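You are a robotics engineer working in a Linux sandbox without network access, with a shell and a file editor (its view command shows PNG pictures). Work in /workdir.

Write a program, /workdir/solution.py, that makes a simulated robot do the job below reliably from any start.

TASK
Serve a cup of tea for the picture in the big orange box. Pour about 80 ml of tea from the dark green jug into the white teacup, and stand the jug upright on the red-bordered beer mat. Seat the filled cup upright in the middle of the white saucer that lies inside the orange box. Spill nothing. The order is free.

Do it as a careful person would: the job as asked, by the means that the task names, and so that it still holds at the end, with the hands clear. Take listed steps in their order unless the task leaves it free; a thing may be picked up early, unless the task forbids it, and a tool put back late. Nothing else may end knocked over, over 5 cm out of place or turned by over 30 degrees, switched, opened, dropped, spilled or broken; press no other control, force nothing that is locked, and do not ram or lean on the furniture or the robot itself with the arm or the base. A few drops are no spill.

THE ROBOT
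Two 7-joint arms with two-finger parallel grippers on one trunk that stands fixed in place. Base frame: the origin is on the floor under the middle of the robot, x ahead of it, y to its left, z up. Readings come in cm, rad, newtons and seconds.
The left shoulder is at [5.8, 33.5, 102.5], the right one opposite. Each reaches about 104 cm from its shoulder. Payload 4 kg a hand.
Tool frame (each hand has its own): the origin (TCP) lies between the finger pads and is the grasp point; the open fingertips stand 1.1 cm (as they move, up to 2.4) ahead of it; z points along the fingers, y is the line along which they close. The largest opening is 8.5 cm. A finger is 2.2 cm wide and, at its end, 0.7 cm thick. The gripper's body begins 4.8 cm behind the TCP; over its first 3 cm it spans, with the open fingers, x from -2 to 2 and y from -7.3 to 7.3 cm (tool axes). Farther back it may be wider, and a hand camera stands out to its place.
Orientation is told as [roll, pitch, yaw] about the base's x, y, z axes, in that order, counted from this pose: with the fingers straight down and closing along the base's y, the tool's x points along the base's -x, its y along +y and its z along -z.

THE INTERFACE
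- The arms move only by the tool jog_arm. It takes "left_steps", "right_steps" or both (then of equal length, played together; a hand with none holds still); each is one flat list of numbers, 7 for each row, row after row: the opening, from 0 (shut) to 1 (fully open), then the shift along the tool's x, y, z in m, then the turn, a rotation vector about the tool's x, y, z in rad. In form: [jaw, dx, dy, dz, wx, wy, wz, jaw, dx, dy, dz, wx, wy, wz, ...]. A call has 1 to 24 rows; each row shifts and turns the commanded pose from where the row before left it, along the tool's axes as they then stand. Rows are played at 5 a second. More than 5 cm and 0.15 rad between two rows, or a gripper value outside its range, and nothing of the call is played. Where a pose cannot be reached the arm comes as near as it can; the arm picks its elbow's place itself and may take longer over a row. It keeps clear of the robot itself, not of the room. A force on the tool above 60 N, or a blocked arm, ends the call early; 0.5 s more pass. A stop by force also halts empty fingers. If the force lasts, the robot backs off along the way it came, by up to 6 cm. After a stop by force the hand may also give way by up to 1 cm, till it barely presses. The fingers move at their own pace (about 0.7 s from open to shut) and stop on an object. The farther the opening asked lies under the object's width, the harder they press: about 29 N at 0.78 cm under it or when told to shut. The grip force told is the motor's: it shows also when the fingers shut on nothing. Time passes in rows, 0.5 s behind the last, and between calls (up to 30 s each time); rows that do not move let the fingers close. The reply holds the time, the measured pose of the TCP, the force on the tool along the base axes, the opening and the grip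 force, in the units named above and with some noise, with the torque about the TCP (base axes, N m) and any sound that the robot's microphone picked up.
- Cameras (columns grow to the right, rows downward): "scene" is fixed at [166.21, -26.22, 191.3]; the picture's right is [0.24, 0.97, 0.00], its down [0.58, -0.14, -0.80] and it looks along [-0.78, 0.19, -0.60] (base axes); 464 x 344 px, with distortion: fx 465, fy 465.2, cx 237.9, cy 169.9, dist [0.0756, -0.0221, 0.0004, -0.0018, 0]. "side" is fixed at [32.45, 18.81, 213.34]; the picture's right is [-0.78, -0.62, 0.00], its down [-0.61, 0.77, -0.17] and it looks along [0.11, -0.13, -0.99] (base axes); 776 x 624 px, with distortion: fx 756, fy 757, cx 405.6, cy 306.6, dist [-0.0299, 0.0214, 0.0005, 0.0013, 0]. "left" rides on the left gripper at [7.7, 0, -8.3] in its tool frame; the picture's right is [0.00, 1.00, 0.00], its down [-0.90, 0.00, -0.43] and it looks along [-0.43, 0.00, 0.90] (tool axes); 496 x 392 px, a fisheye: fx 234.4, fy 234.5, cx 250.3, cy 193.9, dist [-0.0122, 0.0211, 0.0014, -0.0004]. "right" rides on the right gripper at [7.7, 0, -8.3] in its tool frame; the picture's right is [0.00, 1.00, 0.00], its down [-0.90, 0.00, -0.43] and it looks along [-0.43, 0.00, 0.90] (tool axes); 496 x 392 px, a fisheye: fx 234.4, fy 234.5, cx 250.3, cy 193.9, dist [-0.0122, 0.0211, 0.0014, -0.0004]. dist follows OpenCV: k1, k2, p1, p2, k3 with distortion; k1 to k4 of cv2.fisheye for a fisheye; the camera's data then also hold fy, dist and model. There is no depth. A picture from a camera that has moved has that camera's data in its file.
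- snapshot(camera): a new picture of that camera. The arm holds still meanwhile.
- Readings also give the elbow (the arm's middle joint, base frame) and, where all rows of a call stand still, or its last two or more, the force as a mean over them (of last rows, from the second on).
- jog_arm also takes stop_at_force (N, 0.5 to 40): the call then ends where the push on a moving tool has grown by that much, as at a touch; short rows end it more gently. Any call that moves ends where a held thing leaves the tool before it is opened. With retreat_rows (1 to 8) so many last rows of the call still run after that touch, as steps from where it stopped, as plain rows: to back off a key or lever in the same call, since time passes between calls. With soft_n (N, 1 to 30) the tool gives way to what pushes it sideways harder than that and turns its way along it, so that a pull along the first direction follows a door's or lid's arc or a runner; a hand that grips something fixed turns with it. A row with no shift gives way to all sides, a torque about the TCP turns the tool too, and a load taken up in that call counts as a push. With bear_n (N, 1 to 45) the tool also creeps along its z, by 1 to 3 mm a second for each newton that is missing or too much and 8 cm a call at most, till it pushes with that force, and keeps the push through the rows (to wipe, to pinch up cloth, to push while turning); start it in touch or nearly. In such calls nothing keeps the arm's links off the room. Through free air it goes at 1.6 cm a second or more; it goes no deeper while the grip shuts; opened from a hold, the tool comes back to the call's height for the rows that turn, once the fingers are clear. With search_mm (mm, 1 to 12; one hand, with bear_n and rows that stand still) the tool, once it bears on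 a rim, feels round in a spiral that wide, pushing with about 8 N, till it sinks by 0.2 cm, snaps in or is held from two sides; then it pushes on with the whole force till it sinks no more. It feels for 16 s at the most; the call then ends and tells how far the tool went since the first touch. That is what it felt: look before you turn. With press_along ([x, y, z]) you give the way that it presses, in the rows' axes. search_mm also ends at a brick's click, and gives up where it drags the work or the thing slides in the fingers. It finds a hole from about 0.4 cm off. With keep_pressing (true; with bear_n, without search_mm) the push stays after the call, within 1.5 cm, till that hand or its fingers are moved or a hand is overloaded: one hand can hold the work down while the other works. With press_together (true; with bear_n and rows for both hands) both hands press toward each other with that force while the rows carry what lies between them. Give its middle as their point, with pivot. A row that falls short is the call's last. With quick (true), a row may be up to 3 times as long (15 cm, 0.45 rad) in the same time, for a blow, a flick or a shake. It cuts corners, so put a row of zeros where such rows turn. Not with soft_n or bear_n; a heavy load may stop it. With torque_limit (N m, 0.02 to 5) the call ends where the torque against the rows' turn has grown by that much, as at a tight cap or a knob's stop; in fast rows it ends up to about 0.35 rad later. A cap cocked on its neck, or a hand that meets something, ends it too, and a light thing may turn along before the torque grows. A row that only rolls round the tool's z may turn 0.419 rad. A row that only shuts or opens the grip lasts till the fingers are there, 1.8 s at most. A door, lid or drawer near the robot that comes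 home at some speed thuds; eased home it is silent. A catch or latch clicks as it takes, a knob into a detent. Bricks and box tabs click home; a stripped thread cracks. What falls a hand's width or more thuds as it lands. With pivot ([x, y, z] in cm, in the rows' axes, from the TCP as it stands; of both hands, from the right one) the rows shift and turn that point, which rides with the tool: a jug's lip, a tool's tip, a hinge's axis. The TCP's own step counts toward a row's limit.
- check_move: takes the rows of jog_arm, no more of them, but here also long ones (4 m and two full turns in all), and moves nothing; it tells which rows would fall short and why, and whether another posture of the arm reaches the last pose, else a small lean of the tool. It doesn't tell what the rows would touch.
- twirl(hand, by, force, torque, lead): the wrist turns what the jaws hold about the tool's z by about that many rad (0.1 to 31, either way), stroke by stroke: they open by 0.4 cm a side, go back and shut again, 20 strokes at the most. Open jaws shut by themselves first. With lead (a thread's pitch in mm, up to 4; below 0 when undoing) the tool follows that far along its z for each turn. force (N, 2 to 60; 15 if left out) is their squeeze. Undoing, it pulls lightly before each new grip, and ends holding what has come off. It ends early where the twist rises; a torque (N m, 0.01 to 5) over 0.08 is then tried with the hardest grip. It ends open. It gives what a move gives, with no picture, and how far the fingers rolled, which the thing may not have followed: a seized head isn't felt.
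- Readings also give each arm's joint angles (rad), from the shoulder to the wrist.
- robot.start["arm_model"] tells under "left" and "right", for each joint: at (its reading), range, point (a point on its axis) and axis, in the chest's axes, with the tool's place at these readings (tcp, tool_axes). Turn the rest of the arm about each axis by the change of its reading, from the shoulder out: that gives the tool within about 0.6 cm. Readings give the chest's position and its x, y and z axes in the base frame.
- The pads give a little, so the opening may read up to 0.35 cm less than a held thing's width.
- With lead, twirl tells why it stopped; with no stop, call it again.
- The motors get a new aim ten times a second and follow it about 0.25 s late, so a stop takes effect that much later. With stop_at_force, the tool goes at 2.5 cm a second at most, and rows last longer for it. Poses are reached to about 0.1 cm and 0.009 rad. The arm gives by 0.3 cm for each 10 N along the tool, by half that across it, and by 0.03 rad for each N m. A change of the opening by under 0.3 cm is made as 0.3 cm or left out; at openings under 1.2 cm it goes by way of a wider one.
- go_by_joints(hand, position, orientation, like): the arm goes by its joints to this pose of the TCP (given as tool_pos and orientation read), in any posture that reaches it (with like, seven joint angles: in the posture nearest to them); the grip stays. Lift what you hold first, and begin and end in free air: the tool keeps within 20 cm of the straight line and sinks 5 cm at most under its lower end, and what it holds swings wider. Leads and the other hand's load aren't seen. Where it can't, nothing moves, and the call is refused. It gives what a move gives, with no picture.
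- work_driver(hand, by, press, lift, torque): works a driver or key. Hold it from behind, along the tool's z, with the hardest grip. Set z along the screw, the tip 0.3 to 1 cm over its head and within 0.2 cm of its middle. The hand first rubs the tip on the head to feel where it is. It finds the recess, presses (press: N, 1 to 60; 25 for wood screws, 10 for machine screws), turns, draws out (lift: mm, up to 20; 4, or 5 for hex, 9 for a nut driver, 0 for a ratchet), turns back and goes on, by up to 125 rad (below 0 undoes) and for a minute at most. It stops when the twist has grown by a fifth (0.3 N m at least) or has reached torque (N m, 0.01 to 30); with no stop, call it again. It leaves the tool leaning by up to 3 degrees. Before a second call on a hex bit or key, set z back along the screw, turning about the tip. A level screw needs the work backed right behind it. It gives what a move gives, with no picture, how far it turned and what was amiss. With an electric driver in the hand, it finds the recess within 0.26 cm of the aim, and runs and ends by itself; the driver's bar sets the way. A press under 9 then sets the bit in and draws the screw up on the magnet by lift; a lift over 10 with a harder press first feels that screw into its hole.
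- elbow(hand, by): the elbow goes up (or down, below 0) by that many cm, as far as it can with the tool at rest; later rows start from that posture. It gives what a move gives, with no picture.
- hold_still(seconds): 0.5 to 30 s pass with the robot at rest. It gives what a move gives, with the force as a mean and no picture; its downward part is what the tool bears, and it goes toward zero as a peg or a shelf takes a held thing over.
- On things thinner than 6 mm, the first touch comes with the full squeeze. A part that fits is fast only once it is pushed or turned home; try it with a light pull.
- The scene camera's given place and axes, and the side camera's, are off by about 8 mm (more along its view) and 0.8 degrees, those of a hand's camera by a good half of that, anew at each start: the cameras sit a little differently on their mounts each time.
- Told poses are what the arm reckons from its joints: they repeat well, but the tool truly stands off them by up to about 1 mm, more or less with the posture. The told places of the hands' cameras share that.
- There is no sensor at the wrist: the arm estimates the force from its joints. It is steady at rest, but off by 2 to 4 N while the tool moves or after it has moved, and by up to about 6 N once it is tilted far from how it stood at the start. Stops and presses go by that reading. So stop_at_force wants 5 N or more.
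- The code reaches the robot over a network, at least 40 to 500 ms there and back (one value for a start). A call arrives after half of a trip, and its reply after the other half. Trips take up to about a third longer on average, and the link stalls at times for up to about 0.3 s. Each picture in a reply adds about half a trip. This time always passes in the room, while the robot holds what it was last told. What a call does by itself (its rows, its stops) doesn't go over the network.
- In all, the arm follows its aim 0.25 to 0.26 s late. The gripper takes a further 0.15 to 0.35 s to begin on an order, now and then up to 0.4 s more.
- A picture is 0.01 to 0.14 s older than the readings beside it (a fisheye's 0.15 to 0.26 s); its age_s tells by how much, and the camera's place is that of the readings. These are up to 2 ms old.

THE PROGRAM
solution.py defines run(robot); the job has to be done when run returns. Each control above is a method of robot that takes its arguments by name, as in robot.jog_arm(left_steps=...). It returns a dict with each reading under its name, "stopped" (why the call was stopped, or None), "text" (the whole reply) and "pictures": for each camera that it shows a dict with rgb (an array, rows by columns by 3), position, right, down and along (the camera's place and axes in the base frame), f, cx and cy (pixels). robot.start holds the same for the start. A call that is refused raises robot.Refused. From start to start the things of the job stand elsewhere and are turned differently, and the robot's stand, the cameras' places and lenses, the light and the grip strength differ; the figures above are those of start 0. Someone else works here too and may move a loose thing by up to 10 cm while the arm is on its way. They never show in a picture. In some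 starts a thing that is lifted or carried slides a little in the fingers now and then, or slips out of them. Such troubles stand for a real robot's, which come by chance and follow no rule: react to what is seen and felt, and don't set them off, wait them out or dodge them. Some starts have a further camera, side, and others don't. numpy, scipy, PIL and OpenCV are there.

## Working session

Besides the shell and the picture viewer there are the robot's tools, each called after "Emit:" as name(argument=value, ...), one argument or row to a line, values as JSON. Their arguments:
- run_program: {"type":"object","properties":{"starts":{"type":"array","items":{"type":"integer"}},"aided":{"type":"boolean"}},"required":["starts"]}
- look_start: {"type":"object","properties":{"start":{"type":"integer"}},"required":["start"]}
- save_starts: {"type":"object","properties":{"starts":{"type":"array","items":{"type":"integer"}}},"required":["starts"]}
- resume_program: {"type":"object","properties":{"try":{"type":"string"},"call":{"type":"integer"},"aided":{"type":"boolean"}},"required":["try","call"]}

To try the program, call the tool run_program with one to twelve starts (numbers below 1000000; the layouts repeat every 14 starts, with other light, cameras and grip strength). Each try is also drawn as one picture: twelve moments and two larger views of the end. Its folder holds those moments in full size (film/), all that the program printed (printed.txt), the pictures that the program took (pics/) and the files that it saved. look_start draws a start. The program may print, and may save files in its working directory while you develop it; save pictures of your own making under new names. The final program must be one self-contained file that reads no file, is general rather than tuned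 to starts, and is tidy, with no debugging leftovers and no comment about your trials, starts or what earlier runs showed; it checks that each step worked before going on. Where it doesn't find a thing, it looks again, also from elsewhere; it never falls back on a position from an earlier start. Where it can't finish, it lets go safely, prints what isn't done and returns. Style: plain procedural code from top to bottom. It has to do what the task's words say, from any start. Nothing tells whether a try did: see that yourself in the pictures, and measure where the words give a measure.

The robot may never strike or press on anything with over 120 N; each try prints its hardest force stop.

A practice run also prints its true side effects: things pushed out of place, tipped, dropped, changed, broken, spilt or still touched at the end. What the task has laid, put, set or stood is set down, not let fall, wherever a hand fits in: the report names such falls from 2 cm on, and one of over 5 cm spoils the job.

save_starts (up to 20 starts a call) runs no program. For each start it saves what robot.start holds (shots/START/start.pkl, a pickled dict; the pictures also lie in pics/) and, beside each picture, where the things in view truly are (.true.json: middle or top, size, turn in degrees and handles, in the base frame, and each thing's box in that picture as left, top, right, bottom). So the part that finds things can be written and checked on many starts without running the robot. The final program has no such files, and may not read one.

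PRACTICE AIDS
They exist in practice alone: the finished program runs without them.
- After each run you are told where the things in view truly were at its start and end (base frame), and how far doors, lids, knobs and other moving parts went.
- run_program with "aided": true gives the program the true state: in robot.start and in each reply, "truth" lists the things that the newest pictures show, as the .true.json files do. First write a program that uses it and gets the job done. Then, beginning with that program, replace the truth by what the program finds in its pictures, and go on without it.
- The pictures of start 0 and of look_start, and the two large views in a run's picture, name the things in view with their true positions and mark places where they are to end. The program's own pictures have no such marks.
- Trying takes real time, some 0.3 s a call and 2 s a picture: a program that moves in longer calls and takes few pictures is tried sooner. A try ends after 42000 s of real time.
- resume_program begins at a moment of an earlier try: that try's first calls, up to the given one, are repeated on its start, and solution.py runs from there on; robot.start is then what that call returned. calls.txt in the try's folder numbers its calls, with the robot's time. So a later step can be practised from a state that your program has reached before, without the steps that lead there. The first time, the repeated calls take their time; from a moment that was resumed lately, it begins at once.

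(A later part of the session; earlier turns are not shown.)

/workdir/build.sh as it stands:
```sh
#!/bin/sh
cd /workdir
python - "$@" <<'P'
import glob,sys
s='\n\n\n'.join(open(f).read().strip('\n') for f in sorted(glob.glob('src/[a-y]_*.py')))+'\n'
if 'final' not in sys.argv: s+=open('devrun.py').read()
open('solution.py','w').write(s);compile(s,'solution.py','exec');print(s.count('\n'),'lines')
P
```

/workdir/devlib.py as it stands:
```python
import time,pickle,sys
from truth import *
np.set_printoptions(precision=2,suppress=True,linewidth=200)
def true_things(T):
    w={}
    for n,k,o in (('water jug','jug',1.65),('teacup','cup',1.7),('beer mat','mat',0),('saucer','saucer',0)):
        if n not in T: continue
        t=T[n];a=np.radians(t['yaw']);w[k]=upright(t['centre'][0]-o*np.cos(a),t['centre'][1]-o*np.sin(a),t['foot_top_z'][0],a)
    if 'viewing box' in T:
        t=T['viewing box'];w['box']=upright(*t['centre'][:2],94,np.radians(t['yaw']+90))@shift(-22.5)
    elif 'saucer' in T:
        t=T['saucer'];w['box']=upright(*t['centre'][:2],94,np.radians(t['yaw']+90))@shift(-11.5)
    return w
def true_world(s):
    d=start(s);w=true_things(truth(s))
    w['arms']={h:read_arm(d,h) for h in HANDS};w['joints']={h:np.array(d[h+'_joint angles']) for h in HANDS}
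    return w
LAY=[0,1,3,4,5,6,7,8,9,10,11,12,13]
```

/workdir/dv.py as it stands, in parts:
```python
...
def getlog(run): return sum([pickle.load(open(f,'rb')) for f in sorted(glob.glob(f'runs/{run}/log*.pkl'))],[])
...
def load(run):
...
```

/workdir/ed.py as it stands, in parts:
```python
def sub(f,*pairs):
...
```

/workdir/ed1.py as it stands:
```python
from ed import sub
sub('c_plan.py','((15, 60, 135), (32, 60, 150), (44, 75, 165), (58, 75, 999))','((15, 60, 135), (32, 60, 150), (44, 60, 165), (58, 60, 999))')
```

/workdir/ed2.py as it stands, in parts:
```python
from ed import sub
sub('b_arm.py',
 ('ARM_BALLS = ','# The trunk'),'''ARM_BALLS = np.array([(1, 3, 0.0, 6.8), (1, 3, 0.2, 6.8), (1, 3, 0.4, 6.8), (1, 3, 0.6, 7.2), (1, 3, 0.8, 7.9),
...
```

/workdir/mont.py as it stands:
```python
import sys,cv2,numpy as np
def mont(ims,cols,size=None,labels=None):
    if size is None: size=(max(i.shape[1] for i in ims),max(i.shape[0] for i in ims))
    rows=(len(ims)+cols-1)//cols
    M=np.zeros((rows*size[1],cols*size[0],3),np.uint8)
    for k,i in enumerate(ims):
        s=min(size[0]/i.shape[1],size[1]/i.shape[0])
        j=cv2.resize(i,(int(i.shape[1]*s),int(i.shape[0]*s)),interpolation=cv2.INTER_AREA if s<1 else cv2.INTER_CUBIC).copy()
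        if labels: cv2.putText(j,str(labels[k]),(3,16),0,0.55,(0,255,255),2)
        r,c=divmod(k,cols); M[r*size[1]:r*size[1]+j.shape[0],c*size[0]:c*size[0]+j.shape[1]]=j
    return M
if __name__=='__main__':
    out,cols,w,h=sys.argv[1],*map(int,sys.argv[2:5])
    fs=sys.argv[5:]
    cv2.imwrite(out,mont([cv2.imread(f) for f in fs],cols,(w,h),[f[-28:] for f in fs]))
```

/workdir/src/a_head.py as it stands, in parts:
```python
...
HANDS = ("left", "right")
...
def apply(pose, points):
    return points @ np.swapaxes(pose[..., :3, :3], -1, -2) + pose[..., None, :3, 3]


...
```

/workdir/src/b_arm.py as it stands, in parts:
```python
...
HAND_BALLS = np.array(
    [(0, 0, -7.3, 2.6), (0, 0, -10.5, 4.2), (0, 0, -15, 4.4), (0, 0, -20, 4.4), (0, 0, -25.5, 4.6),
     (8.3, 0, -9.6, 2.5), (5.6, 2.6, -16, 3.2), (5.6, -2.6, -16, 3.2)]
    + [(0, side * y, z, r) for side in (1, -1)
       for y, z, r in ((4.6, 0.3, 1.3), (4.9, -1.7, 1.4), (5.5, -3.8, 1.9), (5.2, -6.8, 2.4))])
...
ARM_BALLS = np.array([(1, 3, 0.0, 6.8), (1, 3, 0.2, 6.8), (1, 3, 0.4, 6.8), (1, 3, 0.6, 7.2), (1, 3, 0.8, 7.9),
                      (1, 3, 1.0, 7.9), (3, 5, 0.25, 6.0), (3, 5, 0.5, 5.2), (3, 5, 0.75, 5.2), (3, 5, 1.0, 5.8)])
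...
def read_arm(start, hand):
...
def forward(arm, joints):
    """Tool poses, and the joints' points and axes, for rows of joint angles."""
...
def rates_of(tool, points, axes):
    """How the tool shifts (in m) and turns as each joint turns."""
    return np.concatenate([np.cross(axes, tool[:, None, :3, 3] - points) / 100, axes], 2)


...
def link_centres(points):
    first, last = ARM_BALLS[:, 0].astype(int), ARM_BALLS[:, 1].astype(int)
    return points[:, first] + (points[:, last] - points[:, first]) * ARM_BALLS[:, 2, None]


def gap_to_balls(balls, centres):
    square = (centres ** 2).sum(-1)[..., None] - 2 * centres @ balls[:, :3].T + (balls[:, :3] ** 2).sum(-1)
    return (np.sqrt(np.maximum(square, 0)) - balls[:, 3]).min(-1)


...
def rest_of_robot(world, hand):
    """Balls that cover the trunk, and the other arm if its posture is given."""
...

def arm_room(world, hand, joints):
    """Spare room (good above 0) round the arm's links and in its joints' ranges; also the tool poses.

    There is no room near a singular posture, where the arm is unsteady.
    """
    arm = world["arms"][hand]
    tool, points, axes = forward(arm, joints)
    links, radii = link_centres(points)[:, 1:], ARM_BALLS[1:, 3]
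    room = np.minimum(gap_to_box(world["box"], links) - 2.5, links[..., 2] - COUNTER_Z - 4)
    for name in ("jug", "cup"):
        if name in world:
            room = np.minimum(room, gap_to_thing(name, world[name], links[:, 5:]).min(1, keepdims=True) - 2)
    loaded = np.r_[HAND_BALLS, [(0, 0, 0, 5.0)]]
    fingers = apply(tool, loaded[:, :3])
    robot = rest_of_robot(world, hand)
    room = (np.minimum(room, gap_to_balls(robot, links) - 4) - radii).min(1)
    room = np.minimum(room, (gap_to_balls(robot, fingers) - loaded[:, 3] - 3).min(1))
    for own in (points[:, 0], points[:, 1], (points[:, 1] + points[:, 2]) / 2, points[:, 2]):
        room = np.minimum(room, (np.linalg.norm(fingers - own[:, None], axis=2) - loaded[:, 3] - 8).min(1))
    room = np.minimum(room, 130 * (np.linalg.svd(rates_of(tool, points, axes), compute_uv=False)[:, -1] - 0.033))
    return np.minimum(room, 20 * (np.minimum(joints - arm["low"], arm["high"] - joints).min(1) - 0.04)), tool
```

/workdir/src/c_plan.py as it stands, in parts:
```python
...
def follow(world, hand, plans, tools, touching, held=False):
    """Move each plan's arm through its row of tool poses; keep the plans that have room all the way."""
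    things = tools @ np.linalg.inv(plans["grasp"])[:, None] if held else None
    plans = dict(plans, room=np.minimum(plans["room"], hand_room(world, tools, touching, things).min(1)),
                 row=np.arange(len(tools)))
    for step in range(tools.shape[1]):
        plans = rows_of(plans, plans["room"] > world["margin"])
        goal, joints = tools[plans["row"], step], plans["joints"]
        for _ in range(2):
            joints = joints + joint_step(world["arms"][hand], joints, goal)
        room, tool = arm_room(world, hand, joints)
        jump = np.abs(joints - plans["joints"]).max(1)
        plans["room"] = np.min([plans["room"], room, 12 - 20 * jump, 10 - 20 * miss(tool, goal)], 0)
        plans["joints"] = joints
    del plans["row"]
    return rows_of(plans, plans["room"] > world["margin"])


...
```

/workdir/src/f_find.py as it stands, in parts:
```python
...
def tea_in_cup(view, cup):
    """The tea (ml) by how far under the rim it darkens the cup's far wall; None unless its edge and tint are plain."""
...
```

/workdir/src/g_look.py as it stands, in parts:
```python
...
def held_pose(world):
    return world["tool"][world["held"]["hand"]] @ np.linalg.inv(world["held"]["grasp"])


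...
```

```bash
cd /workdir && (OMP_NUM_THREADS=1 python fake.py 0 1 > /tmp/fake0.txt 2>&1 &) ; cat > z6.py <<'E'
exec(open('dv.py').read())
for run in sys.argv[1:]:
    L=getlog(run);arms={h:read_arm(L[0][3],h) for h in HANDS};t=0
    for i,(n,tag,k,r,w) in enumerate(L[:-1]):
        if n=='go_by_joints' and k['like'][1]<-.88:
            h=k['hand'];q=np.array(k['like']);P=forward(arms[h],q[None])[1];e=np.linalg.norm(P[0,3]-r[h+'_elbow']);W=dict(w,arms=arms)
            g=gap_to_balls(rest_of_robot(W,h)[9:],link_centres(P)[0])-ARM_BALLS[:,3];g2=gap_to_balls(rest_of_robot(W,h)[:9],link_centres(P)[0])-ARM_BALLS[:,3]
            print(run[9:],i,tag[:8],h[0],'miss %4.1f'%e,q,'elbow',P[0,3].round(),np.round(r[h+'_elbow']) if e>2 else '','other %.0f trunk %.0f'%(g.min(),g2.min()),'dt %.1f'%(r['time_s']-t))
        t=r.get('time_s',t)
E
OMP_NUM_THREADS=1 python z6.py 023_start242 023_start251 021_start237 021_start228 | head -70
```

```text
242 283 carry/sw r miss  0.6 [ 0.18 -0.96 -0.4   1.74  0.28  1.82 -0.79] elbow [-28. -40. 126.]  other 39 trunk 6 dt 2.6
242 286 carry/sw r miss  0.5 [-0.13 -1.03 -0.21  1.65  0.23  1.85 -0.46] elbow [-30. -29. 124.]  other 40 trunk 7 dt 2.6
242 289 carry/sw r miss  0.1 [-0.39 -1.06  0.05  1.57  0.23  1.86 -0.1 ] elbow [-28. -19. 123.]  other 43 trunk 10 dt 2.7
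242 292 carry/sw r miss 14.3 [-0.56 -1.04  0.36  1.55  0.23  1.81  0.28] elbow [-25. -14. 124.] [-14.  -7. 129.] other 38 trunk 8 dt 3.8
242 294 let_go/s r miss  0.2 [-0.67 -0.97  0.33  1.56  0.1   1.81  0.32] elbow [-22. -12. 126.]  other 34 trunk 5 dt 2.0
242 295 let_go/s r miss  0.0 [-0.4  -1.06  0.05  1.57  0.23  1.86 -0.1 ] elbow [-28. -19. 123.]  other 43 trunk 9 dt 2.0
242 297 let_go/s r miss  0.2 [-0.14 -1.03 -0.2   1.64  0.23  1.85 -0.45] elbow [-30. -29. 124.]  other 40 trunk 7 dt 1.8
242 299 let_go/s r miss  0.2 [ 0.17 -0.97 -0.39  1.74  0.27  1.81 -0.77] elbow [-28. -39. 126.]  other 39 trunk 6 dt 1.8
242 405 carry/sw r miss  0.2 [ 0.26 -0.93 -0.48  1.97 -0.03  1.34 -0.51] elbow [-27. -42. 127.]  other 36 trunk 6 dt 2.7
242 408 carry/sw r miss  0.1 [ 0.12 -0.99 -0.3   1.77 -0.16  1.56 -0.18] elbow [-29. -38. 125.]  other 40 trunk 8 dt 2.8
242 411 carry/sw r miss  0.5 [-0.07 -1.   -0.04  1.6  -0.14  1.77  0.07] elbow [-29. -31. 125.]  other 46 trunk 13 dt 2.3
242 414 carry/sw r miss  0.4 [-0.26 -1.02  0.24  1.53 -0.02  1.88  0.31] elbow [-29. -24. 125.]  other 47 trunk 17 dt 2.7
242 417 carry/sw r miss  6.6 [-0.42 -1.04  0.51  1.58  0.11  1.81  0.55] elbow [-27. -19. 124.] [-23. -15. 127.] other 43 trunk 12 dt 2.9
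242 419 let_go/s r miss  0.4 [-0.26 -1.02  0.23  1.53 -0.01  1.87  0.29] elbow [-29. -25. 125.]  other 47 trunk 17 dt 2.2
242 421 let_go/s r miss  0.3 [-0.06 -0.99 -0.04  1.59 -0.14  1.78  0.06] elbow [-29. -32. 125.]  other 46 trunk 13 dt 1.5
242 423 let_go/s r miss  0.1 [ 0.12 -0.99 -0.3   1.77 -0.16  1.56 -0.19] elbow [-29. -38. 125.]  other 40 trunk 8 dt 1.5
242 425 let_go/s r miss  0.3 [ 0.26 -0.93 -0.47  1.96 -0.04  1.34 -0.5 ] elbow [-27. -42. 127.]  other 36 trunk 6 dt 1.7
242 468 carry/sw r miss  0.3 [ 0.31 -0.92 -0.34  1.83  0.25  1.63 -0.71] elbow [-26. -44. 128.]  other 40 trunk 9 dt 2.6
242 471 carry/sw r miss  0.3 [ 0.21 -0.98 -0.33  1.73  0.26  1.8  -0.67] elbow [-28. -41. 126.]  other 41 trunk 9 dt 2.3
242 474 carry/sw r miss  0.3 [ 0.08 -1.01 -0.31  1.72  0.3   1.86 -0.68] elbow [-30. -36. 125.]  other 40 trunk 7 dt 2.2
242 477 carry/sw r miss  0.3 [-0.07 -1.03 -0.27  1.8   0.38  1.83 -0.73] elbow [-30. -31. 124.]  other 38 trunk 6 dt 2.0
242 480 carry/sw r miss  0.9 [-0.21 -1.03 -0.17  1.93  0.49  1.75 -0.79] elbow [-29. -26. 124.]  other 39 trunk 9 dt 1.7
242 483 carry/sw r miss  0.2 [-0.26 -1.02  0.01  2.07  0.64  1.62 -0.84] elbow [-29. -24. 124.]  other 44 trunk 15 dt 1.9
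242 486 carry/sw r miss  0.4 [-0.19 -1.01  0.25  2.2   0.82  1.44 -0.86] elbow [-29. -27. 125.]  other 49 trunk 18 dt 2.0
242 489 carry/sw r miss  0.3 [-0.01 -1.01  0.57  2.3   1.03  1.21 -0.84] elbow [-30. -33. 125.]  other 51 trunk 22 dt 2.4
242 498 look_bac r miss  0.3 [-0.27 -1.02  0.41  2.02  0.46  1.63 -0.57] elbow [-29. -24. 125.]  other 47 trunk 16 dt 4.2
242 499 look_bac r miss  0.1 [-0.38 -0.99  0.51  1.82  0.11  1.89 -0.39] elbow [-27. -21. 126.]  other 44 trunk 14 dt 1.9
242 500 look_bac r miss  0.4 [-0.22 -1.01  0.12  1.81  0.24  1.86 -0.57] elbow [-29. -26. 125.]  other 47 trunk 16 dt 1.8
242 501 look_bac r miss  0.8 [-0.07 -1.03 -0.27  1.8   0.38  1.84 -0.74] elbow [-30. -31. 124.]  other 38 trunk 6 dt 1.8
242 502 look_bac r miss  0.3 [ 0.07 -1.02 -0.3   1.72  0.3   1.85 -0.67] elbow [-30. -36. 124.]  other 40 trunk 7 dt 1.3
251 256 carry/sw r miss  0.7 [ 0.24 -0.98 -0.35  1.83  0.23  1.68 -0.7 ] elbow [-28. -42. 126.]  other 40 trunk 8 dt 2.9
251 259 carry/sw r miss  0.2 [-0.15 -1.05 -0.11  1.67  0.13  1.79 -0.25] elbow [-30. -28. 123.]  other 43 trunk 10 dt 2.7
251 262 carry/sw r miss  0.2 [-0.44 -1.04  0.25  1.57  0.11  1.83  0.23] elbow [-27. -18. 124.]  other 42 trunk 12 dt 2.9
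251 265 carry/sw r miss  9.0 [-0.46 -1.01  0.49  1.57  0.11  1.8   0.5 ] elbow [-26. -18. 125.] [-20. -13. 129.] other 41 trunk 11 dt 3.0
251 267 let_go/s r miss  0.3 [-0.56 -0.97  0.44  1.57  0.04  1.81  0.51] elbow [-24. -15. 126.]  other 38 trunk 8 dt 1.6
251 268 let_go/s r miss  0.2 [-0.44 -1.04  0.24  1.57  0.12  1.83  0.22] elbow [-27. -18. 124.]  other 42 trunk 12 dt 1.8
251 270 let_go/s r miss  0.1 [-0.15 -1.05 -0.11  1.67  0.13  1.78 -0.24] elbow [-30. -28. 123.]  other 43 trunk 9 dt 2.1
251 272 let_go/s r miss  0.7 [ 0.22 -0.98 -0.34  1.83  0.22  1.68 -0.68] elbow [-28. -41. 126.]  other 40 trunk 8 dt 2.0
251 324 carry/sw r miss  0.8 [ 0.19 -0.89 -0.4   1.65  0.26  1.8  -0.73] elbow [-26. -40. 129.]  other 39 trunk 6 dt 2.2
251 327 carry/sw r miss  0.4 [ 0.02 -0.95 -0.31  1.58  0.22  1.86 -0.56] elbow [-28. -34. 127.]  other 40 trunk 7 dt 2.1
251 330 carry/sw r miss  0.3 [-0.17 -1.01 -0.18  1.63  0.23  1.84 -0.41] elbow [-29. -27. 125.]  other 40 trunk 7 dt 2.1
251 333 carry/sw r miss  0.2 [-0.4  -1.07 -0.02  1.77  0.28  1.71 -0.29] elbow [-28. -19. 123.]  other 40 trunk 8 dt 2.2
251 336 carry/sw r miss  0.1 [-0.59 -1.08  0.16  1.98  0.37  1.48 -0.21] elbow [-25. -13. 123.]  other 38 trunk 7 dt 2.1
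251 339 carry/sw r miss  0.2 [-0.63 -0.97  0.41  2.17  0.5   1.13 -0.21] elbow [-22. -13. 126.]  other 35 trunk 6 dt 2.6
251 351 look_bac r miss  0.6 [-0.62 -1.15  0.57  2.13  0.37  1.4  -0.41] elbow [-25. -11. 120.]  other 37 trunk 6 dt 4.3
251 352 look_bac r miss  2.3 [-0.63 -1.07  0.53  1.77  0.37  1.52 -0.5 ] elbow [-24. -12. 123.] [-22. -10. 124.] other 36 trunk 6 dt 1.7
251 353 look_bac r miss 19.2 [-0.63 -0.99  0.48  1.42  0.37  1.64 -0.61] elbow [-23. -13. 126.] [ -6.  -9. 135.] other 35 trunk 7 dt 2.3
237 303 carry/sw r miss  0.3 [ 0.04 -0.93 -0.27  1.64  0.13  1.73 -0.44] elbow [-28. -35. 127.]  other 40 trunk 8 dt 3.4
237 306 carry/sw r miss  0.1 [-0.23 -0.98 -0.14  1.59  0.18  1.81 -0.31] elbow [-28. -25. 126.]  other 40 trunk 7 dt 3.3
237 309 carry/sw r miss  0.2 [-0.49 -1.02  0.06  1.65  0.31  1.76 -0.19] elbow [-26. -17. 125.]  other 40 trunk 8 dt 3.4
237 312 carry/sw r miss  0.4 [-0.64 -1.04  0.35  1.81  0.43  1.53 -0.03] elbow [-23. -12. 124.]  other 36 trunk 6 dt 3.3
237 315 carry/sw r miss  0.1 [-0.6  -1.    0.67  2.    0.46  1.2   0.18] elbow [-23. -14. 126.]  other 37 trunk 8 dt 3.5
237 326 survey/l r miss  0.2 [-0.58 -1.04  1.05  1.98  0.34  1.09  0.15] elbow [-25. -14. 124.]  other 38 trunk 8 dt 5.6
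228 75 pick/tra r miss  0.8 [-2.07 -0.93 -1.86  0.84 -0.33  1.72 -1.36] elbow [ 21.  -2. 127.]  other 17 trunk 15 dt 2.9
```

```bash
cd /workdir && cat > z6.py <<'E'
exec(open('dv.py').read())
rows=[]
for run in sys.argv[1:]:
    L=getlog(run);arms={h:read_arm(L[0][3],h) for h in HANDS};t=0
    for i,(n,tag,k,r,w) in enumerate(L[:-1]):
        if n=='go_by_joints' and k['like'][1]<-.88 and k['like'][2]>0:
            h=k['hand'];q=np.array(k['like']);T,P,_=forward(arms[h],q[None]);e=np.linalg.norm(P[0,3]-r[h+'_elbow']);W=dict(w,arms=arms)
            def own(q):
                T,P,_=forward(arms[h],np.array(q)[None]);H=apply(T[0],HAND_BALLS[:,:3]);U=np.linspace(P[0,1],P[0,3],12)[:8]
                return (np.linalg.norm(H[:,None]-U,axis=2)-HAND_BALLS[:,3:]).min()
            print(run[9:],i,tag[:8],'miss %4.1f'%e,q,'tool',T[0,:3,3].round(),'wrist',P[0,5].round(),'own %.1f %.1f'%(own(q),own(r[h+'_joint angles'])),'step',np.abs(q-w['joints'][h]).max().round(2))
E
OMP_NUM_THREADS=1 python z6.py 023_start242 023_start251 021_start237; cat /tmp/fake0.txt
```

```text
242 289 carry/sw miss  0.1 [-0.39 -1.06  0.05  1.57  0.23  1.86 -0.1 ] tool [  3. -40. 128.] wrist [-14. -26. 151.] own 21.6 21.6 step 0.35
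242 292 carry/sw miss 14.3 [-0.56 -1.04  0.36  1.55  0.23  1.81  0.28] tool [ -3. -45. 128.] wrist [-19. -31. 150.] own 22.4 21.9 step 0.38
242 294 let_go/s miss  0.2 [-0.67 -0.97  0.33  1.56  0.1   1.81  0.32] tool [  1. -43. 128.] wrist [-14. -30. 151.] own 21.7 21.7 step 0.42
242 295 let_go/s miss  0.0 [-0.4  -1.06  0.05  1.57  0.23  1.86 -0.1 ] tool [  3. -40. 128.] wrist [-14. -26. 151.] own 21.6 21.6 step 0.43
242 414 carry/sw miss  0.4 [-0.26 -1.02  0.24  1.53 -0.02  1.88  0.31] tool [  5. -38. 129.] wrist [-16. -35. 151.] own 21.5 21.5 step 0.28
242 417 carry/sw miss  6.6 [-0.42 -1.04  0.51  1.58  0.11  1.81  0.55] tool [ -0. -46. 126.] wrist [-20. -38. 148.] own 20.3 20.1 step 0.28
242 419 let_go/s miss  0.4 [-0.26 -1.02  0.23  1.53 -0.01  1.87  0.29] tool [  5. -38. 129.] wrist [-16. -35. 151.] own 21.5 21.5 step 0.46
242 483 carry/sw miss  0.2 [-0.26 -1.02  0.01  2.07  0.64  1.62 -0.84] tool [  4. -51. 118.] wrist [ -2. -31. 140.] own 18.0 18.0 step 0.17
242 486 carry/sw miss  0.4 [-0.19 -1.01  0.25  2.2   0.82  1.44 -0.86] tool [  3. -59. 114.] wrist [ -2. -38. 136.] own 19.1 19.1 step 0.24
242 489 carry/sw miss  0.3 [-0.01 -1.01  0.57  2.3   1.03  1.21 -0.84] tool [  6. -66. 109.] wrist [ -1. -46. 131.] own 19.0 19.0 step 0.32
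242 498 look_bac miss  0.3 [-0.27 -1.02  0.41  2.02  0.46  1.63 -0.57] tool [  2. -51. 112.] wrist [ -7. -41. 140.] own 17.0 17.0 step 0.35
242 499 look_bac miss  0.1 [-0.38 -0.99  0.51  1.82  0.11  1.89 -0.39] tool [  2. -41. 117.] wrist [-12. -42. 144.] own 13.0 13.0 step 0.36
242 500 look_bac miss  0.4 [-0.22 -1.01  0.12  1.81  0.24  1.86 -0.57] tool [  4. -41. 119.] wrist [ -8. -34. 147.] own 15.2 15.2 step 0.39
251 262 carry/sw miss  0.2 [-0.44 -1.04  0.25  1.57  0.11  1.83  0.23] tool [  3. -41. 128.] wrist [-16. -31. 150.] own 21.4 21.4 step 0.47
251 265 carry/sw miss  9.0 [-0.46 -1.01  0.49  1.57  0.11  1.8   0.5 ] tool [  0. -46. 127.] wrist [-19. -37. 149.] own 21.2 20.7 step 0.29
251 267 let_go/s miss  0.3 [-0.56 -0.97  0.44  1.57  0.04  1.81  0.51] tool [  2. -44. 127.] wrist [-17. -35. 150.] own 21.1 21.0 step 0.29
251 268 let_go/s miss  0.2 [-0.44 -1.04  0.24  1.57  0.12  1.83  0.22] tool [  3. -41. 128.] wrist [-16. -31. 150.] own 21.4 21.4 step 0.3
251 336 carry/sw miss  0.1 [-0.59 -1.08  0.16  1.98  0.37  1.48 -0.21] tool [  4. -49. 120.] wrist [ -7. -30. 142.] own 19.9 19.9 step 0.24
251 339 carry/sw miss  0.2 [-0.63 -0.97  0.41  2.17  0.5   1.13 -0.21] tool [  3. -57. 114.] wrist [ -5. -37. 136.] own 21.0 21.0 step 0.34
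251 351 look_bac miss  0.6 [-0.62 -1.15  0.57  2.13  0.37  1.4  -0.41] tool [ -1. -50. 109.] wrist [-14. -37. 134.] own 16.8 16.8 step 0.41
251 352 look_bac miss  2.3 [-0.63 -1.07  0.53  1.77  0.37  1.52 -0.5 ] tool [ -6. -53. 122.] wrist [-18. -35. 144.] own 24.8 24.9 step 0.36
251 353 look_bac miss 19.2 [-0.63 -0.99  0.48  1.42  0.37  1.64 -0.61] tool [-10. -52. 133.] wrist [-22. -30. 152.] own 28.7 29.2 step 0.36
237 309 carry/sw miss  0.2 [-0.49 -1.02  0.06  1.65  0.31  1.76 -0.19] tool [  3. -43. 128.] wrist [-10. -26. 150.] own 22.5 22.5 step 0.26
237 312 carry/sw miss  0.4 [-0.64 -1.04  0.35  1.81  0.43  1.53 -0.03] tool [ -3. -52. 123.] wrist [-12. -32. 145.] own 23.9 23.9 step 0.29
237 315 carry/sw miss  0.1 [-0.6  -1.    0.67  2.    0.46  1.2   0.18] tool [ -4. -60. 115.] wrist [-14. -41. 138.] own 24.2 24.2 step 0.33
237 326 survey/l miss  0.2 [-0.58 -1.04  1.05  1.98  0.34  1.09  0.15] tool [ -8. -63. 111.] wrist [-23. -45. 131.] own 25.1 25.1 step 0.24
```

```bash
cd /workdir && sleep 540; cat /tmp/fake0.txt | cut -c1-420
```

```text
0 left move jug. | [h150 l11 r4.0] | left pour jug. | [h-156 l32 r1.8] | right serve cup. | [h-180 l44 r1.0] | Done, with about 76 ml of tea in cup. t=364 cpu=44 low 1.3 jug 0.1 cup 0.2 ('do_job/carry/glide/play', 'left', array([-0.03,  1.1 , -0.23,  0.3 , -0.35,  1.59,  1.27]), 188)
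1 left pour jug. | [h-156 l32 r2.4] | right serve cup. | [h59 l44 r0.6D] | Done, with about 76 ml of tea in cup. t=331 cpu=20 low -2.3 jug 0.1 cup 0.1 ('locate_box/draw_back/glide/play', 'right', array([ 0.77,  0.22,  1.92,  1.63,  2.94, -1.59,  1.16]), 1)
3 left pour jug. | [h-168 l26 r1.2] | right serve cup. | [h165 l44 r1.0] | Done, with about 76 ml of tea in cup. t=297 cpu=5 low 0.8 jug 0.0 cup 0.2 ('do_job/pick/pick/set_jaw/play', 'left', array([-0.43, -0.54, -0.4 ,  2.45,  0.18,  0.86, -0.9 ]), 53)
4 left move jug. | [h-156 l32 r3.8] | right pour jug. | [h156 l32 r1.8] | right serve cup. | [h0 l44 r1.0D] | Done, with about 76 ml of tea in cup. t=356 cpu=34 low 0.8 jug 0.0 cup 0.1 ('survey/look_at/travel/travel/swing', 'left', array([ 0.92,  0.45,  0.18,  0.74, -0.08,  1.96,  2.35]), 31)
5 left pour jug. | [h-167 l38 r2.7] | right serve cup. | [h-165 l44 r1.0] | Done, with about 76 ml of tea in cup. t=321 cpu=14 low 2.2 jug 0.2 cup 0.1 ('look_back/look_at/travel/travel/swing', 'right', array([ 1.45, -0.81,  0.08,  1.74,  0.51,  1.89, -0.68]), 282)
6 left pour jug. | [h180 l32 r3.2] | right serve cup. | [h-180 l44 r1.0] | Done, with about 76 ml of tea in cup. t=277 cpu=20 low -1.0 jug 0.2 cup 0.1 ('survey/look_at/travel/travel/swing', 'left', array([ 1.09, -0.24,  0.52,  1.3 ,  0.13,  2.05,  2.61]), 22)
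7 left pour jug. | [h-156 l26 r3.3] | right serve cup. | [h59 l44 r1.0D] | Done, with about 76 ml of tea in cup. t=311 cpu=25 low 2.8 jug 0.2 cup 0.2 ('do_job/carry/swing', 'right', array([ 0.97, -0.07, -0.4 ,  1.85,  0.74,  1.1 , -1.38]), 235)
8 left pour jug. | [h-167 l32 r2.6] | left serve cup. | [h-165 l44 r1.0D] | Done, with about 76 ml of tea in cup. t=269 cpu=14 low 0.1 jug 0.1 cup 0.2 ('survey/look_at/take_turn/park/travel/travel/swing', 'right', array([ 0.9 ,  0.5 ,  0.08,  0.65, -0.04,  2.  ,  2.29]), 2)
9 left move cup. | [h150 l32 r3.1] | left pour jug. | [h-156 l38 r1.6] | left serve cup. | [h165 l44 r1.0D] | Done, with about 76 ml of tea in cup. t=312 cpu=17 low 0.2 jug 0.1 cup 0.0 ('survey/look_at/take_turn/park/travel/travel/swing', 'right', array([ 0.9 ,  0.5 ,  0.08,  0.65, -0.04,  1.99,  2.29]), 4)
10 left move cup. | [h-14 l44 r4.0] | left pour jug. | [h-156 l32 r3.1] | left serve cup. | [h14 l58 r1.0D] | Done, with about 76 ml of tea in cup. t=291 cpu=31 low 1.2 jug 0.1 cup 0.2 ('survey/look_at/travel/travel/swing', 'left', array([-0.67,  0.13,  0.34,  1.07, -0.05,  1.94, -2.15]), 28)
11 left pour jug. | [h-168 l26 r3.2] | left serve cup. | [h-14 l58 r0.8D] | {sp0.5} | Done, with about 76 ml of tea in cup. t=267 cpu=15 low 0.5 jug 0.1 cup 0.2 ('locate_box/draw_back/glide/play', 'right', array([-0.8 , -0.  ,  0.04,  1.6 , -0.  ,  1.55, -2.31]), 1)
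12 left pour jug. | [h180 l26 r3.3] | left serve cup. | [h-180 l44 r1.0D] | Done, with about 76 ml of tea in cup. t=275 cpu=19 low 0.7 jug 0.2 cup 0.1 ('survey/look_at/take_turn/park/travel/travel/swing', 'right', array([ 0.9 ,  0.46,  0.11,  0.71, -0.05,  1.97,  2.32]), 2)
13 left move cup. | [h0 l44 r4.0] | right pour jug. | [h180 l26 r1.2] | right serve cup. | [h14 l58 r1.0D] | Done, with about 76 ml of tea in cup. t=381 cpu=33 low -0.9 jug 0.1 cup 0.2 ('survey/look_at/travel/travel/swing', 'left', array([ 0.94,  0.57,  0.09,  0.52, -0.06,  2.05,  2.25]), 26)
```

```bash
cd /workdir && python - <<'E'
from ed import sub
sub('b_arm.py','def arm_room(world, hand, joints):','def arm_room(world, hand, joints, steady=True):',
'    There is no room near a singular posture, where the arm is unsteady.','    An arm that has to be steady has no room near a singular posture.',
'''    room = np.minimum(room, 130 * (np.linalg.svd(rates_of(tool, points, axes), compute_uv=False)[:, -1] - 0.033))
''','''    if steady:
        least_rate = np.linalg.svd(rates_of(tool, points, axes), compute_uv=False)[:, -1]
        room = np.minimum(room, 130 * (least_rate - 0.033))
''')
sub('c_plan.py','''        room, tool = arm_room(world, hand, joints)
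        lowest''','''        room, tool = arm_room(world, hand, joints, steady=False)
        lowest''')
E
./build.sh; cat src/f_find.py src/e_see.py
cat > z7.py <<'E'
# z7.py RUNS: tea readings while the cup is held / served
exec(open('dv.py').read())
for run in sys.argv[1:]:
    o=[];ml=0
    for i,tag,v,p,w,a,W in load(run):
        if not v['fisheye'] or w['ml']<50: continue
        held=(w['held'] or {}).get('thing');ml=w['ml']
        if held=='cup': o.append('%s%.0f'%('p' if tag=='pick' else '',tea_in_cup(v,held_pose(a if a['held'] else w)) or -1))
        elif tag=='put' and a['cup'][2,3]>99: o.append('PUT%.0f'%(tea_in_cup(v,a['cup']) or -1))
    print(run[9:],'%.0f:'%ml,' '.join(o[:2]+['..']+o[-10:]))
E
OMP_NUM_THREADS=1 timeout 500 python z7.py $(ls runs | grep -E '^02[13]_' | grep -v 228)
```

```text
1668 lines
# ---------------------------------------------------------------- finding

# Half of the jug's rim, from the handle to the lip.
JUG_RIM = np.array([(3.06, 0), (2.83, 1.18), (2.16, 2.17), (1.18, 2.85), (0, 3.09), (-1.0, 2.9), (-2.0, 2.3),
                    (-3.0, 1.37), (-3.55, 0.65), (-3.8, 0.15)])
JUG_OUTLINE = np.r_[JUG_RIM, JUG_RIM[::-1] * [1, -1]] @ [[1, 0, -0.065], [0, 1, 0]] + [0, 0, 8.35]
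HANDLES = {"jug": [(3.5, 0, 7.85), (4.8, 0, 8.0), (5.7, 0, 7.4), (6.15, 0, 6.3), (5.9, 0, 4.3)],
           "cup": [(4.4, 0, 5.0), (5.6, 0, 5.3), (6.6, 0, 4.7), (6.95, 0, 3.6), (6.4, 0, 2.4)]}
AIM_ERRORS = 0.013 * np.array([(x + y / 2, 0.87 * y) for x in range(-3, 4) for y in range(-3, 4) if abs(x + y) < 4])
TURNS = np.radians(np.arange(-180, 180, 1.5))
SURE = {"jug": 0.36, "cup": 0.24, "mat": 0.45, "saucer": 0.52}


def body_cues(name, slack):
    """What tells where the thing stands; slack is how far off (cm) it may be tried."""
    count = 24 if slack > 0.25 else 60
    if name == "cup":
        rim = ring(3.9, 6.05, count)
        return [(rim, 0, -0.2 - 2 * slack, REDDER, 0.4), (rim, 0, 0.2 + 2 * slack, REDDER, 0.4)]
    if name == "jug":
        rim = ring(2.87, 8.5, count)
        return [(rim, 0.15 - slack, 0.15 + slack, DARK_GREEN, 0.3), (rim, -0.3, 1.5, DARK_GREEN, 0.3),
                (rim, 0, -0.25 - 2 * slack, LIGHTER + 0.5 * GREENER, 0.25), (rim, -2.0, 1.5, -LIGHTER, 0.4)]
    if name == "saucer":
        rim = ring(7.2, 2.25, count)
        return [(rim, -0.1 - slack, -0.1 + slack, None, 0.15), (rim, -0.9, 0.9, WHITER, 0.2)]
    square = np.array([(1, -1, 0), (1, 1, 0), (-1, 1, 0), (-1, -1, 0), (1, -1, 0)])
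    border, edge = (line(square * half + [0, 0, MAT_HEIGHT], 8 * half / count) for half in (3.8, 4.65))
    return [(border, 0, -0.3 - 2 * slack, INKIER, 0.1), (edge, -slack - 0.1, slack + 0.1, WHITER + LIGHTER, 0.4)]


def turn_cues(name, slack):
    """What tells how a jug or cup is turned."""
    handle = line(HANDLES[name], 0.3)
    sense = DARK_GREEN if name == "jug" else WHITER + 0.5 * LIGHTER
    cues = [(handle, 0, side * (0.45 + 2 * slack), sense, 0.3) for side in (1, -1)]
    if name == "jug":
        spout = line(JUG_OUTLINE[6:-6], 0.3)
        cues.append((spout, -slack, slack, sense, 0.3))
    return cues


def peaks(poses, scores, count, gap):
    """The best poses, no two of them nearer than gap."""
    found = []
    while len(found) < count and scores.max() > -9:
        found.append(poses[np.argmax(scores)])
        scores = np.where(apart(poses, found[-1]) < gap, -9, scores)
    return found


def sharpness(view, pose):
    """How fine a step (cm) the view shows at that pose."""
    return np.clip(np.linalg.norm(pose[:3, 3] - view["eye"][:3, 3]) / 250, 0.08, 0.24)


def fit_thing(view, name, place):
    """The thing's likeliest pose near this one, and how sure that is. The camera's height may be a little off."""
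    pose, turn = place, 0.1 * (name == "mat")
    rough, fine = [0.5, 0.5, 0.3, 0, 0, turn], [0.1, 0.1, 0.15, 0, 0, turn / 3]
    for slack, scatter in ((0.24, rough), (sharpness(view, place), fine)):
        cues = body_cues(name, slack)
        pose = settle(lambda poses: rated(view, cues, poses) - 0.1 * (poses - place)[:, 2, 3] ** 2, pose, scatter, 100)
    scores, seen = agreement(view, cues, pose[None])
    return shift(z=place[2, 3] - pose[2, 3]) @ pose, (scores.mean() + scores.min()) / 2 * (0.3 + 0.7 * seen.min())


def find(view, name, places):
    """The thing's likeliest pose near these poses, and how sure that is."""
    if name == "mat":
        places = np.concatenate([places @ spin(2, yaw) for yaw in np.arange(6) * np.pi / 12])
    starts = peaks(places, rated(view, body_cues(name, 0.35), places), 4, 2.5)
    return max((fit_thing(view, name, place) for place in starts), key=lambda result: result[1])


def votes_for(pose):
    """A vote for the way this pose is turned, worth about two plain views."""
    return 0.5 * np.exp(-np.square(wrap(TURNS - yaw_of(pose)) / 0.1))


def handle_votes(view, name, pose):
    """How much the view speaks for each turn of the jug or cup. Stains and glare count for little."""
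    scores, seen = np.mean(agreement(view, turn_cues(name, sharpness(view, pose)), upright(*pose[:3, 3], TURNS)), 2)
    return np.clip(scores * seen - 0.3, 0, 0.3) + 0.03 * scores * seen


def box_edges(step):
    """Each edge of the box: a point on it, the normals of the two faces that meet there, and its line."""
    corners = np.array([(x, side * half, z) for x, half in ((0, BOX_HALF), (BOX_DEPTH, BOX_BACK_HALF))
                        for side in (-1, 1) for z in (BOX_UNDERSIDE, BOX_TOP)])
    faces = [(0, 1, 3, 2), (4, 6, 7, 5), (0, 4, 5, 1), (2, 3, 7, 6), (0, 2, 6, 4), (1, 5, 7, 3)]
    normals = {}
    for face in faces:
        for a, b in itertools.pairwise(face + face[:1]):
            normals[a, b] = np.cross(corners[face[1]] - corners[face[0]], corners[face[2]] - corners[face[1]])
    return [(corners[a], normals[a, b], normals[b, a], line(corners[[a, b]], step)) for a, b in normals if a < b]


def box_score(views, poses, slack, step, creases=0.0):
    """How well the views show the box's edges at these poses. It is more orange than what lies round its outline."""
    total = np.zeros(len(poses))
    for view in views:
        eye = (np.linalg.inv(poses) @ view["eye"])[:, :3, 3]
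        for centre, first, second, edge in box_edges(step):
            first, second = (eye - centre) @ first > 0, (eye - centre) @ second > 0
            for weight, sense, usual in ((1.0 * first - second, ORANGER, 0.0), (creases * first * second, None, 0.2)):
                rows = np.flatnonzero(weight)
                if len(rows):
                    score, seen = agreement(view, [(edge, -slack, slack, sense, 0.2)], poses[rows])
                    total[rows] += weight[rows] * (score * np.maximum(seen, 0.5) - usual * seen)[:, 0]
    return total


def box_cover(views, poses):
    """How orange the views show the box's boards at these poses."""
    boards = np.float32([(x, (BOX_HALF + (BOX_BACK_HALF - BOX_HALF) * x / BOX_DEPTH) * y, z)
                         for x in np.linspace(3, BOX_DEPTH - 3, 5) for y in np.linspace(-1, 1, 6)
                         for z in np.linspace(BOX_FLOOR, BOX_TOP, 5 if abs(y) == 1 else 2)])
    total = 0.0
    for view in views:
        colour = colour_at(view, apply(np.float32(np.linalg.inv(view["eye"]) @ poses), boards))
        orange = np.nan_to_num(np.tanh(4.4 * (colour @ np.float32(ORANGER) - 1.72)))
        total = total + (4 * orange - np.abs(orange)).mean(1)
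    return total


def places_round(pose, xs, ys, z, step=0.6):
    x, y = np.meshgrid(np.arange(*xs, step), np.arange(*ys, step))
    return pose @ shift(x.ravel(), y.ravel(), z - pose[2, 3])


def box_match(views, poses, slack):
    """The box's score in all the views. A fixed camera's aim is a little off, so it may be corrected at a price."""
    total = 0.0
    for view in views:
        errors = np.zeros((1, 2)) if view["fisheye"] else AIM_ERRORS
        aims = view["eye"] @ small_motion(np.pad(errors, ((0, 0), (3, 1)))) @ np.linalg.inv(view["eye"])
        scores = box_score([view], (aims[:, None] @ poses).reshape(-1, 4, 4), slack, 6.0, 1.0).reshape(len(aims), -1)
        total = total + (scores - 400 * np.square(errors).sum(1, keepdims=True)).max(0)
    return total


def find_box(views):
    """The box's pose and how sure it is. Its outline is matched; a saucer inside tells its opening from its side."""
    floor = places_round(np.eye(4), (0, 120), (-120, 120), COUNTER_Z + BOX_FLOOR, 1.0)
    maps = [rated(view, body_cues("saucer", 0.45), floor).reshape(240, 120) for view in views]
    saucer = sum(cv2.dilate(scores, np.ones((13, 13))).clip(0.25) - 0.25 for scores in maps)

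    def saucer_score(poses):
        x, y = (poses @ shift(BOX_DEPTH / 4))[:, :2, 3].astype(int).T
        return saucer[(y + 120).clip(0, 239), x.clip(0, 119)]

    x, y, yaw = np.meshgrid(np.arange(10, 111, 4.0), np.arange(-100, 101, 4.0), np.radians(np.arange(-84, 85, 6.0)))
    poses = upright(x.ravel(), y.ravel(), COUNTER_Z, yaw.ravel()) @ shift(-BOX_DEPTH / 2)
    poses = poses[np.linalg.inv(poses)[:, 0, 3] < -15]
    rough = peaks(poses, box_score(views, poses, 3.5, 7.0) + box_cover(views, poses) + saucer_score(poses), 10, 6.0)
    found = np.array([settle(lambda trials: box_match(views, trials, 1.5) + box_cover(views, trials),
                             pose, [3, 3, 0, 0, 0, 0.06], 50) for pose in rough])
    scores = box_match(views, found, 1.5) + 3 * saucer_score(found) + box_cover(views, found)
    best = settle(lambda trials: box_match(views, trials, 0.8), found[scores.argmax()], [1, 1, 0, 0, 0, 0.02], 80)
    return best, scores.max()


def fit_box(views, pose, rough):
    """The box's pose near this one that fits these close views; it keeps near the rough one where they tell little."""
    def rate(poses):
        strayed = 0.015 * apart(poses, rough) ** 2 + 40 * yaw_of(np.linalg.inv(rough) @ poses) ** 2
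        return box_score(views, poses, 0.4, 3.0) - strayed

    return settle(rate, pose, [1.5, 1.5, 0, 0, 0, 0.03], 160)


def fit_rim(view, name, pose):
    """The pose near this one, at any height, that best fits the rim of a jug or cup close by; and how well."""
    jug_rim = line(JUG_OUTLINE[1:-1], 0.25)
    for slack, scatter, count in ((0.3, 0.6, 400), (0.07, 0.15, 200)):
        cues = body_cues(name, slack) if name == "cup" else [(jug_rim, -slack, slack, GREENER, 0.3)]
        pose = settle(lambda poses: rated(view, cues, poses), pose, [scatter] * 3 + [0] * 3, count)
    return pose, rated(view, cues, pose[None])[0]


def tea_in_cup(view, cup):
    """The tea (ml) by how far under the rim it darkens the cup's far wall; None unless its edge and tint are plain."""
    cup, _ = fit_rim(view, "cup", cup)
    x, y = (np.linalg.inv(cup) @ view["eye"])[:2, 3]
    arc = ring(1.0, 0.0, 40, np.arctan2(-y, -x) - 0.9, np.arctan2(-y, -x) + 0.9)[0]
    z = np.arange(-1.5, 6.6, 0.02)
    wall = arc * (3.53 + 0.028 * z[:, None, None]) + z[:, None, None] * [0, 0, 1]
    red, green, _ = np.moveaxis(np.nan_to_num(colour_at(view, apply(np.linalg.inv(view["eye"]) @ cup, wall))), -1, 0)
    tint = np.median((red - green)[z < 0.3]) - np.median((red - green)[np.abs(z - 4.8) < 0.8])
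    light = cv2.GaussianBlur(np.exp(green), (1, 0), 0, sigmaY=3)
    slope = np.gradient(light, z, axis=0)
    edge = np.median(slope / np.roll(light, -12, 0), 1) * (np.abs(z - 3.0) < 2.2)
    if edge.max() < 0.7 or tint < 0.2:
        return None
    near = np.abs(z - z[edge.argmax()]) < 0.3
    level = z[np.argmax((slope / light[near][-1]).mean(1) * near)]
    rim = z[np.argmin((slope / light[z > 5.5][0]).mean(1) * (z > 5.6))]
    return ML_PER_CM * (EMPTY_DEPTH - rim + level)
# ---------------------------------------------------------------- seeing
# A model of a thing is a list of cues. A cue is a line of points on the thing, with two offsets
# across that line as the camera sees it; the colour at the first offset should exceed that at the
# second in a given sense. Colours are logarithms, so exposure and colour cast drop out.

LIGHTER, WHITER, INKIER = np.array([(0.33, 0.34, 0.33), (-1.0, 0.3, 0.7), (0.5, -1.0, -0.3)])
REDDER, GREENER, ORANGER = np.array([(1.0, -2.0, 1.0), (-1.0, 1.0, 0.0), (1.0, -0.6, -0.15)])
DARK_GREEN = GREENER - 0.5 * LIGHTER


def read_view(picture):
    eye = shift(*picture["position"])
    eye[:3, :3] = Rotation.from_matrix(np.transpose([picture[axis] for axis in ("right", "down", "along")])).as_matrix()
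    colour = np.log(cv2.GaussianBlur(picture["rgb"].astype(np.float32), (0, 0), 0.7) + 10)
    lens = [picture["f"], picture.get("fy", picture["f"]), picture["cx"], picture["cy"]]
    return {"eye": eye, "colour": colour, "lens": np.float32(lens), "bend": np.float32(picture.get("dist", [0] * 5)),
            "fisheye": picture.get("model") == "fisheye", "depth": np.full(colour.shape[:2], 1000, np.float32)}


def project(view, points):
    """Pixels of points that are given in the camera's frame."""
    x, y, z = np.moveaxis(points.astype(np.float32), -1, 0)
    k = view["bend"]
    if view["fisheye"]:
        radius = np.hypot(x, y) + 1e-6
        angle = np.arctan2(radius, z)
        square = angle * angle
        scale = angle * (1 + square * (k[0] + square * (k[1] + square * (k[2] + square * k[3])))) / radius
        u, v, outside = x * scale, y * scale, angle > 1.04
    else:
        x, y = x / np.maximum(z, 1), y / np.maximum(z, 1)
        square = x * x + y * y
        scale = 1 + square * (k[0] + square * (k[1] + square * k[4]))
        u = x * scale + 2 * k[2] * x * y + k[3] * (square + 2 * x * x)
        v = y * scale + 2 * k[3] * x * y + k[2] * (square + 2 * y * y)
        outside = square > 1.2
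    fx, fy, cx, cy = view["lens"]
    return np.where(outside, np.float32(-9), u * fx + cx), v * fy + cy


def hide(view, balls):
    """The view with what lies behind these balls marked as hidden."""
    fx, fy, cx, cy = view["lens"]
    rows, columns = view["depth"].shape
    u, v = np.meshgrid((np.arange(1.5, columns, 4) - cx) / fx, (np.arange(1.5, rows, 4) - cy) / fy)
    radius = np.hypot(u, v) + 1e-6
    angle = radius if view["fisheye"] else np.arctan(radius)
    rays = np.stack([np.sin(angle) * u / radius, np.sin(angle) * v / radius, np.cos(angle)], -1)
    centres = apply(np.linalg.inv(view["eye"]), balls[:, :3])
    along, distance = rays @ centres.T, np.linalg.norm(centres, axis=1)
    met = (along > 0) & (distance ** 2 - along ** 2 < balls[:, 3] ** 2) & (distance > balls[:, 3])
    depth = np.where(met, distance, 1000).min(-1).astype(np.float32)
    return dict(view, depth=cv2.resize(depth, (columns, rows), interpolation=cv2.INTER_NEAREST))


def colour_at(view, points):
    """Colours at rows of points in the camera's frame; nan where they are hidden or out of the picture."""
    u, v = project(view, points)
    colour = cv2.remap(view["colour"], u, v, cv2.INTER_LINEAR, borderValue=[np.nan] * 3)
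    colour[cv2.remap(view["depth"], u, v, cv2.INTER_NEAREST) ** 2 < (points * points).sum(-1)] = np.nan
    return colour


def ring(radius, z, count=36, start=0.0, end=2 * np.pi):
    angle = start + (end - start) * (np.arange(count) + 0.5) / count
    return (np.c_[radius * np.cos(angle), radius * np.sin(angle), np.full(count, z)],
            np.c_[-np.sin(angle), np.cos(angle), np.zeros(count)])


def line(corners, step):
    points, tangents = [], []
    for a, b in itertools.pairwise(np.array(corners, float)):
        count = int(np.ceil(np.linalg.norm(b - a) / step))
        points += [a + (b - a) * (k + 0.5) / count for k in range(count)]
        tangents += [(b - a) / np.linalg.norm(b - a)] * count
    return np.array(points), np.array(tangents)


def agreement(view, cues, poses):
    """How well each cue is borne out (-1 to 1) at each pose, and how much of it is in sight."""
    poses = (np.linalg.inv(view["eye"]) @ poses).astype(np.float32)
    scores, seen = [], []
    for (points, tangents), first, second, sense, clear in cues:
        points = apply(poses, np.float32(points))
        across = np.cross(np.float32(tangents) @ np.swapaxes(poses[:, :3, :3], 1, 2), -points)
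        across /= np.sqrt((across * across).sum(-1, keepdims=True)) + 1e-6
        here, there = colour_at(view, points + first * across), colour_at(view, points + second * across)
        step = np.abs(here - there) @ np.float32(LIGHTER) if sense is None else (here - there) @ np.float32(sense)
        visible = np.isfinite(step)
        step = np.where(visible, step / (np.abs(step) + clear), 0)
        seen.append(visible.mean(1))
        scores.append(step.mean(1) / np.maximum(seen[-1], 0.5))
    return np.transpose(scores), np.transpose(seen)


def rated(view, cues, poses):
    return np.concatenate([agreement(view, cues, poses[k:k + 4000])[0].mean(1) for k in range(0, len(poses), 4000)])


def settle(rate, pose, spread, count=240):
    """The pose near this one that rates best, by sampling ever closer round the best samples."""
    middle, scatter = np.zeros(6), np.diag(np.square(spread))
    for _ in range(7):
        trials = CHANCE.multivariate_normal(middle, scatter, count, method="eigh")
        best = trials[np.argsort(-rate(pose @ small_motion(trials)))[:count // 10]]
        middle, scatter = best.mean(0), 1.3 * np.cov(best.T) + 0.08 * scatter
    return pose @ small_motion(middle)


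def finger_cues(slack):
    """Edges of the open hand as its camera sees them, and the dark holes in its links; in the tool's frame."""
    edges = [[(1.1, 4.88, 0.26), (1.1, 4.88, 1.01), (1.1, 4.2, 1.01), (-1.1, 4.2, 1.01), (-1.1, 4.2, -2.34)],
             [(1.1, 4.28, 0.7), (1.1, 4.28, -2.5)], [(1.35, 3.33, -4.28), (1.35, 2.18, -5.58)],
             [(1.6, 3.09, -6.35), (1.6, 4.02, -5.28)],
             [(1.75, 5.55, -3.98), (1.75, 6.03, -3.76), (1.75, 6.46, -3.89), (1.75, 6.6, -4.36), (1.75, 6.49, -5.4)],
             [(0.2, 2.36, -4.92), (0.95, 1.54, -4.92), (1.4, 1.4, -4.92), (1.38, 0.73, -4.92), (1.0, 0, -4.92)]]
    points, tangents = (part[:, ::-1] for part in ring(slack + 0.03, 0.0, 6))
    cues = []
    for mirror in ([1, 1, 1], [1, -1, 1]):
        cues += [(line(np.multiply(edge, mirror), 0.3), slack, -slack, None, 0.25) for edge in edges]
        cues += [((points + np.multiply(hole, mirror), tangents), -slack, slack, LIGHTER, 0.25)
                 for hole in ((1.35, 3.19, -5.37), (1.35, 2.58, -6.08))]
    return cues


def camera_error(view):
    """How the hand seems displaced in its camera's picture; the view is in the tool's frame."""
    usual = np.array([0.5, 0.5, 0.5, 0.008, 0.008, 0.008])

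    def rate(poses, slack=0.07):
        unusual = np.square(np.c_[poses[:, :3, 3], rotation_vector(poses)] / usual).sum(1)
        return rated(view, finger_cues(slack), poses) - 0.003 * unusual

    grid = shift(*np.meshgrid(*[np.arange(-1.65, 1.7, 0.15)] * 3)).reshape(-1, 4, 4)
    return settle(rate, grid[rate(grid, 0.12).argmax()], usual * [0.25, 0.25, 0.25, 0.6, 0.6, 1], 200)


224 83: p86 86 .. 85 81 81 82 79 81 79 76 78 PUT39
225 82: p83 84 .. 82 82 79 81 80 80 82 79 -1 PUT79
229 83: p87 86 .. 89 86 89 86 86 86 81 77 83 PUT86
230 84: p89 89 .. 89 89 90 89 91 88 87 90 90 PUT85
231 76: p85 83 .. 82 83 84 84 84 82 80 78 80 PUT78
232 78: p77 77 .. 80 79 78 74 74 71 69 71 77 PUT78
233 78: p80 78 .. 82 80 82 79 81 79 79 79 -1 PUT81
234 80: p80 80 .. 74 76 74 74 77 66 65 65 21 PUT34
235 78: p78 79 .. 77 77 77 78 75 76 76 75 74 PUT76
236 83: p85 85 .. 86 87 82 82 84 86 178 189 186 PUT82
237 83: p80 80 .. 82 82 82 83 83 82 84 82 81 PUT81
238 84: p84 84 .. 86 85 86 83 82 199 184 189 -1 PUT84
239 87: p84 84 .. 84 86 87 85 86 84 82 -1 -1 PUT85
241 75: p75 77 .. 77 74 76 74 81 194 192 76 71 PUT76
242 82: p83 84 .. 84 83 83 83 79 78 52 68 74 PUT81
244 85: p86 88 .. 88 93 89 82 79 82 -1 84 -1 PUT85
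245 83: p82 82 .. 83 83 79 78 -1 -1 -1 80 79 PUT40
246 81: p82 82 .. 80 81 75 76 77 80 79 -1 -1 PUT76
247 80: p56 82 .. -1 75 76 79 81 80 80 -1 -1 PUT82
248 78: p80 80 .. 81 80 80 77 74 74 74 72 70 PUT79
249 78: p77 77 .. 78 75 77 77 78 61 -1 58 58 PUT60
250 84: p82 82 .. 85 85 86 85 82 82 75 75 76 PUT83
251 79: p78 79 .. 81 81 82 81 81 -1 74 -1 -1 PUT77
```

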